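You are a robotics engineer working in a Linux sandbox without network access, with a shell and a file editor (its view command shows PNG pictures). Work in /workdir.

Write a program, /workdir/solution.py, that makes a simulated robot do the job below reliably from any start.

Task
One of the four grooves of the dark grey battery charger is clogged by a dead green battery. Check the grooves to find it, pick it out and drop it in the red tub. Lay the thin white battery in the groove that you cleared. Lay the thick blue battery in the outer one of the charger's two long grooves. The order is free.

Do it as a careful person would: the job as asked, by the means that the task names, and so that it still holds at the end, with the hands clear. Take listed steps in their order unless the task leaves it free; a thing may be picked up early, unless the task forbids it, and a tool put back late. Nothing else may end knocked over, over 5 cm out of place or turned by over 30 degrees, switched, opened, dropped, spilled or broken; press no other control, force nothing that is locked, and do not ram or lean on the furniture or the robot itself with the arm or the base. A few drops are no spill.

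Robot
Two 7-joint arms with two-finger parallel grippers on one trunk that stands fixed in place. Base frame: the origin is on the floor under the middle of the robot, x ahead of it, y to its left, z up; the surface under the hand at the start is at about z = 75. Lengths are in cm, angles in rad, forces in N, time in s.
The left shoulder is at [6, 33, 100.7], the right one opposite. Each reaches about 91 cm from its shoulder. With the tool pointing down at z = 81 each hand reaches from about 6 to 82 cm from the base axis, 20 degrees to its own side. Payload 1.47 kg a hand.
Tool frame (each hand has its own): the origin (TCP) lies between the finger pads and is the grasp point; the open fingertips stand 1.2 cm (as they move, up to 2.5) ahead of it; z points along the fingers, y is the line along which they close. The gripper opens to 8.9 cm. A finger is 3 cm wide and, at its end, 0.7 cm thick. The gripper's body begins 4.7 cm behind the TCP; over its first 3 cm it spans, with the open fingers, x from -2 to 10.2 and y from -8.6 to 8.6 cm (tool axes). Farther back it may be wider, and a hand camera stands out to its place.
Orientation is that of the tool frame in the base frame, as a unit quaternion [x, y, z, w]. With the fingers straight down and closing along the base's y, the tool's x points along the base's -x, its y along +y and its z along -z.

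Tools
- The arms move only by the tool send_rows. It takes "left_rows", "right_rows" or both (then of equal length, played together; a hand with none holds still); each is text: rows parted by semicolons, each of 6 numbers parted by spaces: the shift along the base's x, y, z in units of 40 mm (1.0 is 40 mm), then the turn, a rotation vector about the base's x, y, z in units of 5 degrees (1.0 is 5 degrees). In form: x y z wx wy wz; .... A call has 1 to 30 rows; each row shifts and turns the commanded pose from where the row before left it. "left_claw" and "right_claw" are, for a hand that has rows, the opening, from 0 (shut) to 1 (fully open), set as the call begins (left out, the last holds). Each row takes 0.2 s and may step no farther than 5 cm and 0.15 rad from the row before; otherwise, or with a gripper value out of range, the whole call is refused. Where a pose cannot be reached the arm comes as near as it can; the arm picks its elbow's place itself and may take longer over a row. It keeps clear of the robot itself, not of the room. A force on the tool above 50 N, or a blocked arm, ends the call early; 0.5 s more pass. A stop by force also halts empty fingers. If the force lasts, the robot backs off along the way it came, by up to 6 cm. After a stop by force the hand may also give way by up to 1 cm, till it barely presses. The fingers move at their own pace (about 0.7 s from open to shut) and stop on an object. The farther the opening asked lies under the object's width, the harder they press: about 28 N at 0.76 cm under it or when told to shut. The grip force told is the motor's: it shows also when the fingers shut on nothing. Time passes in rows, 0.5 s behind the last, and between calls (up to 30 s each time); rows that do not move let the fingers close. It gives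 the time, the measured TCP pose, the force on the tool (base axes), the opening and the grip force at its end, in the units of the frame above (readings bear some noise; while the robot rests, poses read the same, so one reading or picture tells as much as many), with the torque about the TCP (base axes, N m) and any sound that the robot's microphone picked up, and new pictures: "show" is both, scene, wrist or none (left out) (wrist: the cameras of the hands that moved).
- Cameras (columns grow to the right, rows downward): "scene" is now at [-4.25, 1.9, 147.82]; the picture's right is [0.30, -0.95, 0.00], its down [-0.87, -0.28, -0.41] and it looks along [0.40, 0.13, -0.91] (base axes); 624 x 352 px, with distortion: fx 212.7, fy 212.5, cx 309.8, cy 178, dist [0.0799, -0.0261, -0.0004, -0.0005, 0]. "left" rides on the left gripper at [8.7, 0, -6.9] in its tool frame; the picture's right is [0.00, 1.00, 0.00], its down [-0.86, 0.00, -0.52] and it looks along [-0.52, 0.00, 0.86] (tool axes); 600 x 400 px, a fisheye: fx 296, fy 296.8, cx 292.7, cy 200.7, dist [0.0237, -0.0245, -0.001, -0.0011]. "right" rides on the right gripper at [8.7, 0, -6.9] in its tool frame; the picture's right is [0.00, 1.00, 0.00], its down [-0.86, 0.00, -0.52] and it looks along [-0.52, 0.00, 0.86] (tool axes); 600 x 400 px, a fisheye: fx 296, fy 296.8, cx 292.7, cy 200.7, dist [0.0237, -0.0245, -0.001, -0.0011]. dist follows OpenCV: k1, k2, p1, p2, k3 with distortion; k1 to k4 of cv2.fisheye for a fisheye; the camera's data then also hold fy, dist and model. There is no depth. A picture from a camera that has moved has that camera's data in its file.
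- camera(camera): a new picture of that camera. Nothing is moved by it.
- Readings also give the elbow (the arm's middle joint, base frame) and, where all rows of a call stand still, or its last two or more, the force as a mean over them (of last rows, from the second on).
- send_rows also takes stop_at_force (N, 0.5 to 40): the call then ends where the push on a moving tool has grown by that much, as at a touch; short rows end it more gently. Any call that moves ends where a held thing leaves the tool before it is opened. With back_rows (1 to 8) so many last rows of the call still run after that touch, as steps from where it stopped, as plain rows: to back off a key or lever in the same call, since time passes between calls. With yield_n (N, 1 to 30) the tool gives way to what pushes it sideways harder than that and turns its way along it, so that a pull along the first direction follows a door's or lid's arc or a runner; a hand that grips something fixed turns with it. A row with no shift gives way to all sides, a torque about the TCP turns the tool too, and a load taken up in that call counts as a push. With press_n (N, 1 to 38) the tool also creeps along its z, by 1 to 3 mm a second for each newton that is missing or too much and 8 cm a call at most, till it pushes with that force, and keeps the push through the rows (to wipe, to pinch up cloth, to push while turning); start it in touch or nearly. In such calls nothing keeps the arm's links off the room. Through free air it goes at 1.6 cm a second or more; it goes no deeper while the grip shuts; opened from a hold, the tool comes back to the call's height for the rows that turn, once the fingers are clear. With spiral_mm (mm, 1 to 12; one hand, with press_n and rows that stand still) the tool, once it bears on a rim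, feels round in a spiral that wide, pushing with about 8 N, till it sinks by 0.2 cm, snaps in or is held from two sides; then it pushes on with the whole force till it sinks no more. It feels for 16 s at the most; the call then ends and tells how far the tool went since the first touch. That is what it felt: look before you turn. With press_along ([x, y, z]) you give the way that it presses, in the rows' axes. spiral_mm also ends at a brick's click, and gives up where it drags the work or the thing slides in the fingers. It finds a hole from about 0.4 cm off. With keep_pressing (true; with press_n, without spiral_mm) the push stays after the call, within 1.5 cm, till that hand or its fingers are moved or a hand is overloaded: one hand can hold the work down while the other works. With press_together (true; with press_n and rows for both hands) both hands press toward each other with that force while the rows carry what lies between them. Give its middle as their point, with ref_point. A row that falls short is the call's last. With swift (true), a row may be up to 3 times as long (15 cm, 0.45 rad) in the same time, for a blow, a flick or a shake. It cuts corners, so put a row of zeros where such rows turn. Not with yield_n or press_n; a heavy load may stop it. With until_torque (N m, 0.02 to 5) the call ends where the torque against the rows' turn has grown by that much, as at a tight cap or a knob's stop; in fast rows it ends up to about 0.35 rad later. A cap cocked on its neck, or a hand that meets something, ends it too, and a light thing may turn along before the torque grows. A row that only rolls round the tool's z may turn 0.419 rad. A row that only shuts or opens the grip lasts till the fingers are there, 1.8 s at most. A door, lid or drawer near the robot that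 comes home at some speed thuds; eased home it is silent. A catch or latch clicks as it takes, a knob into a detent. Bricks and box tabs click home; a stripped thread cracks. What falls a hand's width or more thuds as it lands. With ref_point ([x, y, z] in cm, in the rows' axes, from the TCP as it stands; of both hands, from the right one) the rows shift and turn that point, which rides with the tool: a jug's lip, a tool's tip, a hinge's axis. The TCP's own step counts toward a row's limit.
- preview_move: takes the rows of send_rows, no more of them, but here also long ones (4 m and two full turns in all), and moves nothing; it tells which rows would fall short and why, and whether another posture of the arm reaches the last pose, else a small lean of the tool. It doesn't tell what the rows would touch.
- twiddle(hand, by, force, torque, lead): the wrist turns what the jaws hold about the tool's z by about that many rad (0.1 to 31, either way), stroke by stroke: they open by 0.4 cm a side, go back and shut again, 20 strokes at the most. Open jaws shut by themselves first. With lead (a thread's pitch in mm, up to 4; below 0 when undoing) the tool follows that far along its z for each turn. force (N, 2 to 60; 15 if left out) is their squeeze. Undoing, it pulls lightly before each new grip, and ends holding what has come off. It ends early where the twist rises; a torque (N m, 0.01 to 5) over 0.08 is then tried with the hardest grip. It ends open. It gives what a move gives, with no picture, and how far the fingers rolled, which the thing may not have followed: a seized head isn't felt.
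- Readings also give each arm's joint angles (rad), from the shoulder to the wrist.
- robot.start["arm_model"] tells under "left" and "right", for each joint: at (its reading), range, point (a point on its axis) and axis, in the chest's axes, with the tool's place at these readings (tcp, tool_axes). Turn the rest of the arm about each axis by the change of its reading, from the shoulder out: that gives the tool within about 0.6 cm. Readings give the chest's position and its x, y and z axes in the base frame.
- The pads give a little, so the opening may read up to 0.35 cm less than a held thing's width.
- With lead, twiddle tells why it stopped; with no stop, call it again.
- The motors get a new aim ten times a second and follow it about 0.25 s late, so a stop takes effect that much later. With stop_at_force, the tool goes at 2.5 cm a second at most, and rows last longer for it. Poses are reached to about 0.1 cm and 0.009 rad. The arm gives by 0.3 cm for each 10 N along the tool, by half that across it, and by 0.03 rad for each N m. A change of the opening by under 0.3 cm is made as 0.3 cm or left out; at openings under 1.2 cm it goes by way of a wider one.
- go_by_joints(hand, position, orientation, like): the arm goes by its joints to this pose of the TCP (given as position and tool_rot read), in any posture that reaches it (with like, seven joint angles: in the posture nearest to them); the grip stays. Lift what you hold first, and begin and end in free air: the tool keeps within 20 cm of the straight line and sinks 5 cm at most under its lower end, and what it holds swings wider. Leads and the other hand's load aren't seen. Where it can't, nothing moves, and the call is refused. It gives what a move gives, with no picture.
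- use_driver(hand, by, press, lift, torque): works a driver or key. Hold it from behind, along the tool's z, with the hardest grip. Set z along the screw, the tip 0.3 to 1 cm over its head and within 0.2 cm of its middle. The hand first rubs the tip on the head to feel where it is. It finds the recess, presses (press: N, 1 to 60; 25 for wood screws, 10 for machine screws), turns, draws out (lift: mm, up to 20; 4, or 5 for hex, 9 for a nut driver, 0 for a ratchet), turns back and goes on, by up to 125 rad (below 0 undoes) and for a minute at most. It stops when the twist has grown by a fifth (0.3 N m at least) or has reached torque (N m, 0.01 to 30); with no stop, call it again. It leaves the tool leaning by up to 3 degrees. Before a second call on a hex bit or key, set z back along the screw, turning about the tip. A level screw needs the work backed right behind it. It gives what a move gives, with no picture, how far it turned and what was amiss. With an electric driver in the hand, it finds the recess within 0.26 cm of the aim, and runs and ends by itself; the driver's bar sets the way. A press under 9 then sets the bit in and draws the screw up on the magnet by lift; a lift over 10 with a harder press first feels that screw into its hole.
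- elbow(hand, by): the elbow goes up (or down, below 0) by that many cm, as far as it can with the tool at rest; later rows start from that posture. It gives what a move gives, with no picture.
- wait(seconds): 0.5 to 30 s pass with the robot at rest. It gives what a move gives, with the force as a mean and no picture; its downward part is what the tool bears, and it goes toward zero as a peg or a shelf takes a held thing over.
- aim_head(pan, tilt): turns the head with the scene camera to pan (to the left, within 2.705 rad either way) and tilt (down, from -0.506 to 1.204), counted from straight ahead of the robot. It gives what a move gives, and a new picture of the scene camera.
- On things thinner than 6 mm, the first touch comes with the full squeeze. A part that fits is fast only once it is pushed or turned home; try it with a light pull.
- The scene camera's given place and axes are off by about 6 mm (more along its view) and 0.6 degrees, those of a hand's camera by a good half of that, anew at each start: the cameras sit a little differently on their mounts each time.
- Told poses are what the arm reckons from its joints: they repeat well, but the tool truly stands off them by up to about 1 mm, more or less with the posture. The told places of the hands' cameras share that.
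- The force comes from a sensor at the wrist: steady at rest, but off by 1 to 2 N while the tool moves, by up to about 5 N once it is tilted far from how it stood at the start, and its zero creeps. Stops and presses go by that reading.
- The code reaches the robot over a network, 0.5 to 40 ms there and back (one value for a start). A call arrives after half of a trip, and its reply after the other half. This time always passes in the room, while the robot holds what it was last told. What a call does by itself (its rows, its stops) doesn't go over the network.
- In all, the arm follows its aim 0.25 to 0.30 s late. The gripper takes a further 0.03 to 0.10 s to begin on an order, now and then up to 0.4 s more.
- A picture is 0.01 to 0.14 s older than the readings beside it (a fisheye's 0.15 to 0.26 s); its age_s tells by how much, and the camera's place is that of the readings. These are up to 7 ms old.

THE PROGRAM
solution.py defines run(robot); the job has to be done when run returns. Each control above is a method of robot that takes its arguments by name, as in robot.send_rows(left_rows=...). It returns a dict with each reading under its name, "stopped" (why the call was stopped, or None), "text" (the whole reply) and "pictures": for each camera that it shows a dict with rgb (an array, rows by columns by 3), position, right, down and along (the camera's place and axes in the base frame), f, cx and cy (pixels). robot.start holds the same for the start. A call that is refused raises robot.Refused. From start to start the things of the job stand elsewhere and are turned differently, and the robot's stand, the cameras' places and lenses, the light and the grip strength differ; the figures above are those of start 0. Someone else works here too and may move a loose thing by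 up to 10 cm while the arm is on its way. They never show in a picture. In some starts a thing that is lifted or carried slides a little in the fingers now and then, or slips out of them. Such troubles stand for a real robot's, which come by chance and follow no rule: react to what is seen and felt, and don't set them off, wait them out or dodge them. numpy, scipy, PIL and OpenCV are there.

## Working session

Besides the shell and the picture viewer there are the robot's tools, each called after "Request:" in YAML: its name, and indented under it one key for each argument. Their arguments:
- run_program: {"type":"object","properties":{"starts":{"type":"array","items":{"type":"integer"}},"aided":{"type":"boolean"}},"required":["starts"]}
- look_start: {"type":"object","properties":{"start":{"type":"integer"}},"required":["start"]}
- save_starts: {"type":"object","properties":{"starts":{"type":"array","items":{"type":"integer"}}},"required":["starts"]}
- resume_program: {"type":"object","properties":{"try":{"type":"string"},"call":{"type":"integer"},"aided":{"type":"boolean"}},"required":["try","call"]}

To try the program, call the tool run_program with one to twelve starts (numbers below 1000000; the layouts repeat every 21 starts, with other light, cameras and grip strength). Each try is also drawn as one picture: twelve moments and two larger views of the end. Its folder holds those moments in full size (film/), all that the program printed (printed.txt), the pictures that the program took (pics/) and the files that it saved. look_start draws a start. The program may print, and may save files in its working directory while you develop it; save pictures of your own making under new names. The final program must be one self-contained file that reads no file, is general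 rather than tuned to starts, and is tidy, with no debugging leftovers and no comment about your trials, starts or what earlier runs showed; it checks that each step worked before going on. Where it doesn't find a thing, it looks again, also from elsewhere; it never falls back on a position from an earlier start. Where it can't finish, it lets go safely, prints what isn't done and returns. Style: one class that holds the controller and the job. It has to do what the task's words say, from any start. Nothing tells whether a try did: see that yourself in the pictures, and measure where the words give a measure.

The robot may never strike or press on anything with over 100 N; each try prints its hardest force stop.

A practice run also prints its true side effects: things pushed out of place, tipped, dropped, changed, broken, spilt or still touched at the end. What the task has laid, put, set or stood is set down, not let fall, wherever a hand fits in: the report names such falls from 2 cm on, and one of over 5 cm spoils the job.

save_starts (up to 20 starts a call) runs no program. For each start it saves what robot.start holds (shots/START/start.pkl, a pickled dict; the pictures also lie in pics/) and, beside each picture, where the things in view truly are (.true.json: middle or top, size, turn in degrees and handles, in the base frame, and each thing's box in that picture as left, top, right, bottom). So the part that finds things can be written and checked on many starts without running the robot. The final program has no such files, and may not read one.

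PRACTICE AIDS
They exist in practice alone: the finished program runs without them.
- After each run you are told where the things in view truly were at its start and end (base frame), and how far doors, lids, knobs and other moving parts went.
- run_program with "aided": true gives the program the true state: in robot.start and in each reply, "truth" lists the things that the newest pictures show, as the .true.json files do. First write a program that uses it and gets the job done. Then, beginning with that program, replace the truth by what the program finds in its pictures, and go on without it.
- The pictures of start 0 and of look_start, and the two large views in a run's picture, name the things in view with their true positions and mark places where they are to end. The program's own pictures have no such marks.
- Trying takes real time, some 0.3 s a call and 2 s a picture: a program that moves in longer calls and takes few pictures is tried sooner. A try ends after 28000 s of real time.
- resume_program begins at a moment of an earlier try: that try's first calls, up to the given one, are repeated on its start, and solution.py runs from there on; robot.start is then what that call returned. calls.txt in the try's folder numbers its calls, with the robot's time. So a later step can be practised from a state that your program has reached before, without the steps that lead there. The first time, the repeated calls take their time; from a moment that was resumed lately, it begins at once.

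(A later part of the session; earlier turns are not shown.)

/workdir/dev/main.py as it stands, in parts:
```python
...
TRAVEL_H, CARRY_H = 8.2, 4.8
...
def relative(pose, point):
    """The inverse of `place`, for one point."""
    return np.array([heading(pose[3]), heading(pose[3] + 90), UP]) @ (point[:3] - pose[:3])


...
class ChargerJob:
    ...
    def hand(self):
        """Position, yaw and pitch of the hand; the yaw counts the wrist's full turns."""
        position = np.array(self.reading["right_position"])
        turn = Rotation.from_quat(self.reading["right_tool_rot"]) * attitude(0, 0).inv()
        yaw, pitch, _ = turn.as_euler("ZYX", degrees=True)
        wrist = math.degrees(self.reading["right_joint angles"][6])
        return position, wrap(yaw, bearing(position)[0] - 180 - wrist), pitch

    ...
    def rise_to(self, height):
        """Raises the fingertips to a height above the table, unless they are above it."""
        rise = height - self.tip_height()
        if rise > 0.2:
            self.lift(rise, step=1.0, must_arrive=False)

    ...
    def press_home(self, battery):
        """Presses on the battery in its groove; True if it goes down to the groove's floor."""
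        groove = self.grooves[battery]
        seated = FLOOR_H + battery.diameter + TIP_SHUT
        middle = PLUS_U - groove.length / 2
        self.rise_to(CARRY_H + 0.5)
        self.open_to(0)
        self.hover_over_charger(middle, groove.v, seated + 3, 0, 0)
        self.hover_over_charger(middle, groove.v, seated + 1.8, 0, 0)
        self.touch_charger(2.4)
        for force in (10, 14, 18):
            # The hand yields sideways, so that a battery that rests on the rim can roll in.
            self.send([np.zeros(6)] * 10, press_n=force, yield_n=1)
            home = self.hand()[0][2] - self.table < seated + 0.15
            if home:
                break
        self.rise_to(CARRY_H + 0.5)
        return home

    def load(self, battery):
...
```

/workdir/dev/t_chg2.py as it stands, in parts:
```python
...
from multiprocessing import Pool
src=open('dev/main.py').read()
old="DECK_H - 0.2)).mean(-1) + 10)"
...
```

```bash
cd /workdir && cat dev/tail.py; cat dev/exp15.py; cat dev/summ.py; ls runs | tail -5; ls runs/046*
```

```text
# ---- development wrapper ----
import pickle, functools, traceback
NAMES={'green':'alkaline AAA battery','white':'rechargeable AAA battery','blue':'lithium battery'}
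class Dev(ChargerJob):
    def __init__(s,robot):
        super().__init__(robot); s.T={}; s.n=0; s.f=open('log.txt','w'); s.stack=[]; s.note(robot.start); s.springs=[]
    def log(s,*a):
        with np.printoptions(precision=2,suppress=True,linewidth=200): print('%6.1f'%s.reading['clock'],'/'.join(s.stack[-2:]),*a,file=s.f,flush=True)
    def note(s,r):
        for t in r.get('truth') or []:
            if 'yaw' in t and 'centre' in t: s.T[t['name']]=t
        s.springs=[t['now'] for t in r.get('truth') or [] if 'now' in t and abs(t['now'])>0.005]
    def picture(s):
        r=s.robot.camera(camera='right'); s.note(r); s.n+=1
        pickle.dump({'pic':r['pictures']['right'],'last':{k:v for k,v in s.reading.items() if k!='pictures'},'truth':r.get('truth'),'mount':s.mount,'table':s.table,'tc':s.table_colour,'charger':s.charger},open(f'{s.n:02d}_{s.stack[-1] if s.stack else ""}.pkl','wb'))
        return r['pictures']['right']
    def send(s,rows,**o):
        r=super().send(rows,**o)
        if 'yield_n' in o: s.log('PRESS',o['press_n'],relative(s.charger,s.hand()[0]),np.array(s.hand()[1:]),s.reading['right_ft_force'],'j2',s.reading['right_joint angles'][1])
        return r
    def tp(s,c): t=s.T[NAMES[c]]; return np.array([*t['centre'],t['yaw'],t['tilt']])
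    def tc(s): t=s.T['battery charger']; return np.array([*t['centre'][:2],75,t['yaw']+90])
    def state(s,b,snap=True):
        if 'truth' not in s.robot.start: return ''
        if snap: s.picture()
        p=s.tp(b.colour); return f'true uvh {np.round(relative(s.tc(),p),2)} yaw {wrap(p[3]-s.tc()[3]):.0f} tilt {p[4]} spr {s.springs} chg {s.tc()}'
def traced(name):
    f=getattr(ChargerJob,name)
    def g(s,*a,**k):
        s.stack.append(name); aided='truth' in s.robot.start
        try:
            if name=='release' and s.stack[-2:-1]==['insert']: s.log('before release',s.reading['right_ft_force'],s.state(s.held))
            r=f(s,*a,**k)
            if name=='calibrate': s.log('table',s.table,'mount',s.mount,'charger',s.charger,s.charger-s.tc() if aided else '')
            elif name=='find': s.log(a[0].colour,r[0],r[0]-s.tp(a[0].colour) if aided else '')
            elif name=='pick': s.log(r,s.last_seen[a[0]],'hold',s.hold,s.reading['right_grip_width'],s.last_seen[a[0]]-s.tp(a[0].colour) if aided else '')
            elif name=='grip': s.log(r,k,'tips %.2f'%s.tip_height())
            elif name=='find_tub': s.log(s.tub)
            elif name=='sight_charger': s.log(r,s.charger,s.charger-s.tc() if aided else '')
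            elif name=='hover_over_groove' and aided:
                p,y,pi=s.hand(); t=s.tp(a[0].colour); s.log('hold err',attitude(y,pi).inv().apply(t[:3]-p)-s.hold,'yaw',wrap(t[3]-y),'tilt',t[4],np.array(s.reading['right_joint angles']))
            elif name=='grip_anew' and aided:
                s.note(s.reading); p,y,pi=s.hand(); t=s.tp('white'); s.log('REGRIP hold',s.hold,'true',attitude(y,pi).inv().apply(t[:3]-p),s.reading['right_grip_width'])
            elif name=='slide': s.log(a[0],a[1],'%.2f'%(r-(s.grooves[s.held].rim if s.held else 0)),s.reading['right_ft_force'],'Ty',s.reading['right_torque'][1],relative(s.charger,s.hand()[0]))
            elif name=='touch_down': s.log(r,'h %.2f'%(s.hand()[0][2]-s.table),s.reading['right_ft_force'])
            elif name in('insert','press_home'): s.log(r,s.state(a[0]))
            elif name=='is_in_groove': g_=s.grooves[a[0]]; s.log(r,k,relative(s.charger,a[1])[:2]-[PLUS_U-g_.length/2,g_.v])
            elif name in('discard','load','set_down','recover','drop_in_tub'): s.log(r)
            return r
        except Exception as e:
            if not getattr(e,'seen',0): s.log('EXC',repr(e)[:200],np.hstack(s.hand()),np.array(s.reading['right_joint angles'])); e.seen=1
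            raise
        finally: s.stack.pop()
    setattr(Dev,name,g)
for n in 'grip grip_anew is_in_groove calibrate find pick find_tub find_charger inspect sight_charger hover_over_groove slide touch_down insert press_home discard load set_down recover drop_in_tub release carry go_to_rest'.split(): traced(n)
def run(robot):
    d=Dev(robot); d.run(); print('t',d.reading['clock'],'pics',d.n)

class X(Dev):
    mode = 0
    def insert(s, b):
        s.first = b not in s.spoilt; s.spoilt.add(b); s.k = 0
        try: return super().insert(b)
        finally: s.first = False
    def hover_over_groove(s, b):
        super().hover_over_groove(b)
        if s.first and s.mode in (1, 2):
            s.charger = s.charger + [0, 0.38 if s.mode == 1 else -0.42, 0, 0]
    def slide(s, shift, force, turn=0.0, **o):
        s.k += 1
        if s.first and s.mode in (0, 3) and s.k > (2 if s.mode == 0 else 4): return -1
        return super().slide(shift, force, turn, **o)
def run(robot):
    d = X(robot); d.spoilt = set(); d.first = False
    t = next(x for x in robot.start['truth'] if x['name'] == 'rechargeable AAA battery' and 'centre' in x)
    d.mode = {39.9: 0, 32.1: 1, 33.4: 1, 31.7: 2}[t['centre'][0]]
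    d.run(); print('mode', d.mode, 't', d.reading['clock'])
import sys,glob,re
for d in sorted(glob.glob(sys.argv[1])):
    L=open(d+'/log.txt').read().splitlines(); out=[]; sl=[]
    for l in L:
        m=re.search(r'/slide (\S+) (\d+) (\S+)',l)
        if m: sl.append(m.group(3)); continue
        if 'hold err' in l: out.append('hold'+re.search(r'\[.*?\]',l).group(0).replace('  ',' '))
        if 'before release' in l:
            out.append('n%d %s'%(len(sl),' '.join(sl[:1]+sl[-3:]))); sl=[]
            m=re.search(r'spr (\[.*?\])',l); out.append(m.group(1) if m else '')
        if '/press_home' in l and 'touch' not in l: out.append('P'+' '.join(sl)+(' F' if 'False' in l else '')+' |'); sl=[]
        if 'EXC' in l: out.append('EXC '+l.split('EXC')[1][13:50]); sl=[]
        if '/grip' in l and ('False' in l or '{}' not in l): out.append(l.split('/grip')[1])
    print(d.split('_')[-1],*out)
045_start3009
046_start3004
046_start3005
046_start3006
046_start3009
runs/046_start3004:
01_find_charger.pkl
02_calibrate.pkl
03_calibrate.pkl
04_calibrate.pkl
05_calibrate.pkl
06_calibrate.pkl
07_find_tub.pkl
08_find_tub.pkl
09_inspect.pkl
10_pick.pkl
11_find_tub.pkl
12_inspect.pkl
13_find_tub.pkl
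14_sight_charger.pkl
15_find.pkl
16_inspect.pkl
17_pick.pkl
18_sight_charger.pkl
19_release.pkl
20_insert.pkl
21_sight_charger.pkl
22_inspect.pkl
23_press_home.pkl
24_inspect.pkl
25_load.pkl
26_load.pkl
27_pick.pkl
28_sight_charger.pkl
29_inspect.pkl
30_pick.pkl
31_sight_charger.pkl
32_release.pkl
33_insert.pkl
34_sight_charger.pkl
35_inspect.pkl
36_press_home.pkl
37_inspect.pkl
38_sight_charger.pkl
39_find.pkl
40_inspect.pkl
41_pick.pkl
42_sight_charger.pkl
43_release.pkl
44_insert.pkl
45_sight_charger.pkl
46_inspect.pkl
47_press_home.pkl
48_inspect.pkl
49_load.pkl
50_pick.pkl
51_sight_charger.pkl
52_inspect.pkl
53_pick.pkl
54_sight_charger.pkl
55_release.pkl
56_insert.pkl
57_sight_charger.pkl
58_inspect.pkl
59_press_home.pkl
60_inspect.pkl
calls.txt
film
film.png
log.txt
pics
printed.txt
solution.py

runs/046_start3005:
01_find_charger.pkl
02_calibrate.pkl
03_calibrate.pkl
04_calibrate.pkl
05_calibrate.pkl
06_calibrate.pkl
07_find_tub.pkl
08_find_tub.pkl
09_find_tub.pkl
10_inspect.pkl
11_pick.pkl
12_find_tub.pkl
13_inspect.pkl
14_find_tub.pkl
15_sight_charger.pkl
16_find.pkl
17_inspect.pkl
18_pick.pkl
19_sight_charger.pkl
20_release.pkl
21_insert.pkl
22_sight_charger.pkl
23_inspect.pkl
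24_pick.pkl
25_sight_charger.pkl
26_inspect.pkl
27_pick.pkl
28_sight_charger.pkl
29_release.pkl
30_insert.pkl
31_sight_charger.pkl
32_inspect.pkl
33_press_home.pkl
34_inspect.pkl
35_sight_charger.pkl
36_find.pkl
37_inspect.pkl
38_pick.pkl
39_sight_charger.pkl
40_release.pkl
41_insert.pkl
42_sight_charger.pkl
43_inspect.pkl
44_press_home.pkl
45_inspect.pkl
46_load.pkl
47_sight_charger.pkl
48_inspect.pkl
49_press_home.pkl
50_inspect.pkl
calls.txt
film
film.png
log.txt
pics
printed.txt
solution.py

runs/046_start3006:
01_find_charger.pkl
02_calibrate.pkl
03_calibrate.pkl
04_calibrate.pkl
05_calibrate.pkl
06_calibrate.pkl
07_find_tub.pkl
08_find_tub.pkl
09_find_tub.pkl
10_inspect.pkl
11_pick.pkl
12_find_tub.pkl
13_inspect.pkl
14_find_tub.pkl
15_sight_charger.pkl
16_find.pkl
17_inspect.pkl
18_pick.pkl
19_sight_charger.pkl
20_release.pkl
21_insert.pkl
22_sight_charger.pkl
23_inspect.pkl
24_press_home.pkl
25_inspect.pkl
26_sight_charger.pkl
27_find.pkl
28_inspect.pkl
29_pick.pkl
30_sight_charger.pkl
31_release.pkl
32_insert.pkl
33_sight_charger.pkl
34_inspect.pkl
35_press_home.pkl
36_inspect.pkl
calls.txt
film
film.png
log.txt
pics
printed.txt
solution.py

runs/046_start3009:
01_find_charger.pkl
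02_calibrate.pkl
03_calibrate.pkl
04_calibrate.pkl
05_calibrate.pkl
06_calibrate.pkl
07_find_tub.pkl
08_find_tub.pkl
09_find_tub.pkl
10_inspect.pkl
11_pick.pkl
12_find_tub.pkl
13_inspect.pkl
14_find_tub.pkl
15_sight_charger.pkl
16_find.pkl
17_inspect.pkl
18_pick.pkl
19_sight_charger.pkl
20_release.pkl
21_insert.pkl
22_sight_charger.pkl
23_inspect.pkl
24_press_home.pkl
25_inspect.pkl
26_sight_charger.pkl
27_find.pkl
28_inspect.pkl
29_pick.pkl
30_sight_charger.pkl
31_release.pkl
32_insert.pkl
33_sight_charger.pkl
34_inspect.pkl
35_press_home.pkl
36_inspect.pkl
calls.txt
film
film.png
log.txt
pics
printed.txt
solution.py
```

```bash
cd /workdir && grep -H PRESS runs/04[3-6]*/log.txt | sed 's/runs\///; s/\/log.txt//' | cut -c1-170
```

```text
044_start2034: 188.2 load/press_home PRESS 10 [ 3.33 -5.56  5.2 ] [-3.21  0.01] [0.0, 0.2, 9.8] j2 0.693
044_start2034: 277.4 load/press_home PRESS 10 [2.3  5.79 5.81] [-3.21 -0.1 ] [-0.6, -0.6, 9.6] j2 0.885
044_start3008: 203.6 load/press_home PRESS 10 [ 3.33 -5.69  5.2 ] [-2.98  0.23] [0.1, -0.5, 9.0] j2 0.733
044_start3008: 295.4 load/press_home PRESS 10 [2.26 5.67 5.79] [-2.75 -0.23] [-0.1, -0.3, 9.9] j2 0.841
044_start3010: 187.2 load/press_home PRESS 10 [ 3.33 -5.64  5.28] [-2.98 -0.36] [0.0, 1.4, 8.9] j2 0.689
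044_start3010: 272.9 load/press_home PRESS 10 [2.17 5.7  5.89] [-3.09 -0.12] [-1.2, 0.0, 9.5] j2 0.876
044_start47: 210.4 load/press_home PRESS 10 [ 3.38 -5.64  5.17] [-2.75 -0.23] [1.3, -0.2, 8.3] j2 0.731
044_start47: 303.3 load/press_home PRESS 10 [2.27 5.76 5.77] [-2.75 -0.11] [0.2, -0.2, 8.9] j2 0.84
045_start3004: 183.1 load/press_home PRESS 10 [ 3.47 -5.64  5.96] [-2.98  0.34] [0.4, 0.1, 9.6] j2 0.593
045_start3004: 185.6 load/press_home PRESS 14 [ 3.56 -5.61  5.88] [-2.98  2.19] [1.1, -0.6, 13.0] j2 0.618
045_start3004: 188.2 load/press_home PRESS 18 [ 3.25 -5.59  5.19] [-3.32  1.95] [0.1, 0.6, 15.8] j2 0.62
045_start3004: 264.1 load/press_home PRESS 10 [2.45 5.82 6.9 ] [-3.32  0.35] [1.4, 0.1, 9.2] j2 0.777
045_start3004: 266.7 load/press_home PRESS 14 [2.53 5.84 6.82] [-3.21  1.84] [0.6, 0.4, 12.7] j2 0.799
045_start3004: 269.3 load/press_home PRESS 18 [2.63 5.8  6.73] [-2.97  4.25] [3.0, 0.2, 17.7] j2 0.829
045_start3004: 395.6 load/press_home PRESS 10 [2.27 5.76 5.74] [-3.21 -0.34] [-0.7, -0.1, 10.4] j2 0.782
045_start3005: 313.2 load/press_home PRESS 10 [ 3.37 -5.61  5.16] [-2.98 -0.34] [0.6, -0.5, 9.8] j2 0.702
045_start3005: 592.7 load/press_home PRESS 10 [2.33 5.83 5.8 ] [-2.64 -0.22] [0.5, -0.2, 8.6] j2 0.881
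045_start3006: 199.1 load/press_home PRESS 10 [ 3.37 -5.65  5.18] [-2.64 -0.34] [-0.7, 0.5, 10.1] j2 0.693
045_start3006: 287.9 load/press_home PRESS 10 [2.27 5.72 5.78] [-2.41 -0.23] [-0.8, -0.9, 10.1] j2 0.881
045_start3009: 185.4 load/press_home PRESS 10 [ 3.47 -5.56  6.03] [-3.09  0.24] [0.4, -0.5, 10.2] j2 0.682
045_start3009: 187.9 load/press_home PRESS 14 [ 3.2  -5.63  5.23] [-2.86  1.15] [-4.0, -0.8, 12.6] j2 0.7
045_start3009: 266.1 load/press_home PRESS 10 [2.43 5.75 6.89] [-3.09  0.93] [2.2, -0.4, 8.6] j2 0.881
045_start3009: 268.6 load/press_home PRESS 14 [2.48 5.75 6.84] [-3.21  2.18] [0.6, -0.8, 13.8] j2 0.901
045_start3009: 271.2 load/press_home PRESS 18 [2.57 5.75 6.78] [-3.11  4.12] [3.2, 0.0, 17.1] j2 0.929
045_start3009: 398.0 load/press_home PRESS 10 [2.34 5.71 5.79] [-3.09 -0.11] [0.0, -0.1, 9.0] j2 0.881
046_start3004: 183.5 load/press_home PRESS 10 [ 3.54 -5.69  5.97] [-2.75  0.91] [0.5, 0.0, 9.6] j2 0.604
046_start3004: 186.1 load/press_home PRESS 14 [ 3.6  -5.64  5.89] [-2.87  2.41] [1.5, -0.3, 13.5] j2 0.625
046_start3004: 188.6 load/press_home PRESS 18 [ 3.68 -5.65  5.83] [-2.97  4.71] [1.3, -0.6, 18.9] j2 0.654
046_start3004: 350.5 load/press_home PRESS 10 [ 3.31 -5.69  5.17] [-2.64 -0.23] [-0.5, 0.4, 9.9] j2 0.609
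046_start3004: 428.5 load/press_home PRESS 10 [2.42 5.76 6.89] [-2.52  0.92] [1.0, -0.4, 8.8] j2 0.791
046_start3004: 431.1 load/press_home PRESS 14 [2.49 5.73 6.81] [-2.63  2.64] [1.5, 0.3, 14.1] j2 0.813
046_start3004: 433.6 load/press_home PRESS 18 [2.58 5.77 6.75] [-2.62  5.28] [1.9, -0.7, 17.8] j2 0.846
046_start3004: 568.8 load/press_home PRESS 10 [2.32 5.74 5.74] [-2.75  0.  ] [-0.6, -0.3, 9.9] j2 0.791
046_start3005: 315.4 load/press_home PRESS 10 [ 3.31 -5.63  5.17] [-2.75 -0.24] [-0.3, -0.7, 9.3] j2 0.696
046_start3005: 408.4 load/press_home PRESS 10 [2.25 5.73 6.9 ] [-3.09 -0.23] [-0.8, -1.2, 9.7] j2 0.86
046_start3005: 411.1 load/press_home PRESS 14 [1.92 4.93 5.68] [-2.64  0.34] [-0.4, -2.0, 2.2] j2 0.862
046_start3005: 455.5 load/press_home PRESS 10 [2.3  5.78 5.79] [-1.38 -0.11] [-0.4, -0.8, 9.7] j2 0.885
046_start3006: 197.1 load/press_home PRESS 10 [ 3.28 -5.61  5.17] [-2.98 -0.22] [0.1, 0.6, 9.2] j2 0.688
046_start3006: 293.9 load/press_home PRESS 10 [2.35 4.96 6.19] [-3.09  0.11] [-0.4, -4.8, 5.3] j2 0.876
046_start3006: 296.4 load/press_home PRESS 14 [2.18 4.66 5.34] [-3.09 -0.11] [0.0, -1.7, 12.9] j2 0.876
046_start3009: 200.8 load/press_home PRESS 10 [ 3.35 -5.66  5.23] [-2.98  0.23] [-1.5, -1.0, 11.2] j2 0.693
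046_start3009: 293.0 load/press_home PRESS 10 [2.29 5.75 5.83] [-2.98 -0.45] [-0.4, 0.0, 10.4] j2 0.881
```

```bash
cd /workdir && python3 - <<'E'
p='dev/main.py'
s=open(p).read()
old='''            home = self.hand()[0][2] - self.table < seated + 0.15
            if home:
                break
        self.rise_to(CARRY_H + 0.5)
        return home
'''
new='''            _, v, h = relative(self.charger, self.hand()[0])
            down, slid_off = h < seated + 0.15, abs(v - groove.v) > 0.5
            if down or slid_off:
                break
        self.rise_to(CARRY_H + 0.5)
        return down and not slid_off
'''
assert s.count(old)==1
open(p,'w').write(s.replace(old,new))
E
cp dev/main.py dev/main_v7.py; cat dev/main.py dev/tail.py dev/exp15.py > solution.py; python3 -c "import ast;ast.parse(open('solution.py').read())"; python3 -m pyflakes dev/main.py 2>&1 | head
```

```text
python3.13: No module named pyflakes
```

Request:
run_program:
  starts: [3005,3006]
  aided: true

```text
start 3005: the program ran to its end; ended at 421 s after 212 calls; force stops 0; side effects: none; picture: runs/047_start3005/film.png
truly, at the start (base frame, cm): alkaline AAA battery middle [60.0, -12.0, 78.1], turned 2.0 degrees; tub for used batteries top [38.9, 14.8, 75.2], turned 122.0 degrees; rechargeable AAA battery middle [32.1, -11.8, 75.5], turned 20.0 degrees; charger's right small bay top [59.9, -11.7, 76.8], turned -93.0 degrees; lithium battery middle [40.1, -2.7, 75.8], turned -141.0 degrees; charger's left big bay top [59.5, -0.2, 76.8], turned -93.0 degrees; tub for used batteries middle [38.9, 14.8, 78.5], turned 122.0 degrees; battery tester middle [56.0, 8.8, 76.7], turned -86.0 degrees; battery charger middle [57.0, -5.8, 76.7], turned -93.0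 degrees; eraser middle [71.0, 9.5, 75.6], turned -65.0 degrees
truly, at the end (base frame, cm): alkaline AAA battery middle [38.8, 14.8, 75.7], turned -125.0 degrees; tub for used batteries top [38.9, 14.8, 75.2], turned 122.0 degrees; rechargeable AAA battery middle [60.0, -11.5, 77.3], turned -3.0 degrees; charger's right small bay top [59.9, -11.6, 76.8], turned -93.0 degrees; lithium battery middle [59.6, -0.1, 77.6], turned -3.0 degrees; charger's left big bay top [59.5, -0.2, 76.8], turned -93.0 degrees; battery spring middle [57.6, -11.5, 77.4], slid to 0.19 (shut 0.0, open 0.3); battery spring middle [58.0, -8.0, 77.4], slid to -0.0 (shut 0.0, open 0.3); battery spring middle [56.1, -4.0, 77.7], slid to -0.0 (shut 0.0, open 0.3); tray for rechargeables middle [60.0, -25.0, 75.7], turned -94.0 degrees; battery charger middle [57.0, -5.8, 76.7], turned -93.0 degrees; battery spring middle [56.2, 0.0, 77.7], slid to 0.19 (shut 0.0, open 0.3); tray for lithium batteries middle [70.5, -24.0, 75.9], turned -87.0 degrees; battery spring middle [57.2, 6.8, 77.4], slid to -0.0 (shut 0.0, open 0.3); battery spring middle [54.9, 10.6, 77.7], slid to -0.0 (shut 0.0, open 0.3); battery tester middle [56.0, 8.8, 76.7], turned -86.0 degrees
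truly, parts that move: battery spring slides from 0 (shut) to 3 (open) mm: -0 at the start, -0 to 2 on the way, -0 at the end
mode 1 t 420.5

start 3006: the program ran to its end; ended at 497 s after 258 calls; force stops 0; side effects: none; picture: runs/047_start3006/film.png
truly, at the start (base frame, cm): alkaline AAA battery middle [60.0, -12.0, 78.1], turned 2.0 degrees; tub for used batteries top [35.7, 27.6, 75.2], turned -18.0 degrees; rechargeable AAA battery middle [33.4, -15.6, 75.5], turned 58.0 degrees; charger's right small bay top [59.9, -11.7, 76.8], turned -93.0 degrees; lithium battery middle [37.7, 3.8, 75.8], turned -87.0 degrees; charger's left big bay top [59.5, -0.2, 76.8], turned -93.0 degrees; tub for used batteries middle [35.7, 27.6, 78.5], turned -18.0 degrees; tray for rechargeables middle [60.0, -25.0, 75.7], turned -94.0 degrees; battery charger middle [57.0, -5.8, 76.7], turned -93.0 degrees; battery tester middle [56.0, 8.8, 76.7], turned -86.0 degrees; tray for lithium batteries middle [70.5, -24.0, 75.9], turned -87.0 degrees
truly, at the end (base frame, cm): alkaline AAA battery middle [35.7, 27.4, 75.7], turned -118.0 degrees; tub for used batteries top [35.7, 27.6, 75.2], turned -18.0 degrees; rechargeable AAA battery middle [60.4, -11.7, 77.3], turned -2.0 degrees; charger's right small bay top [60.3, -11.7, 76.8], turned -92.0 degrees; lithium battery middle [59.7, -0.2, 77.6], turned -2.0 degrees; charger's left big bay top [59.6, -0.3, 76.8], turned -92.0 degrees; battery spring middle [57.9, -11.7, 77.4], slid to 0.19 (shut 0.0, open 0.3); battery spring middle [58.2, -8.2, 77.4], slid to -0.0 (shut 0.0, open 0.3); battery spring middle [56.3, -4.2, 77.7], slid to -0.0 (shut 0.0, open 0.3); tray for rechargeables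 middle [60.0, -25.0, 75.7], turned -94.0 degrees; battery charger middle [57.2, -5.9, 76.7], turned -92.0 degrees; battery spring middle [56.2, -0.2, 77.7], slid to 0.19 (shut 0.0, open 0.3); tray for lithium batteries middle [70.5, -24.0, 75.9], turned -87.0 degrees; battery spring middle [57.2, 6.8, 77.4], slid to -0.0 (shut 0.0, open 0.3); battery spring middle [54.9, 10.6, 77.7], slid to -0.0 (shut 0.0, open 0.3); battery tester middle [56.0, 8.8, 76.7], turned -86.0 degrees
truly, parts that move: plus key slides from 0 (shut) to 1 (open) mm: -0 at the start, -0 to -0 on the way, -0 at the end; minus key slides from 0 (shut) to 1 (open) mm: -0 at the start, -0 to -0 on the way, -0 at the end; battery spring slides from 0 (shut) to 3 (open) mm: -0 at the start, -0 to 2 on the way, -0 at the end
Blue battery: it is clamped in its groove, and a pull would lift the charger.
mode 1 t 496.6
```

```bash
cd /workdir && cp dev/main.py solution.py && md5sum solution.py && awk 'length>100' solution.py | wc -l && grep -n "truth\|pickle\|open(" solution.py
```

```text
0bae41374f2ce4d875157996a6559ac3  solution.py
0
```

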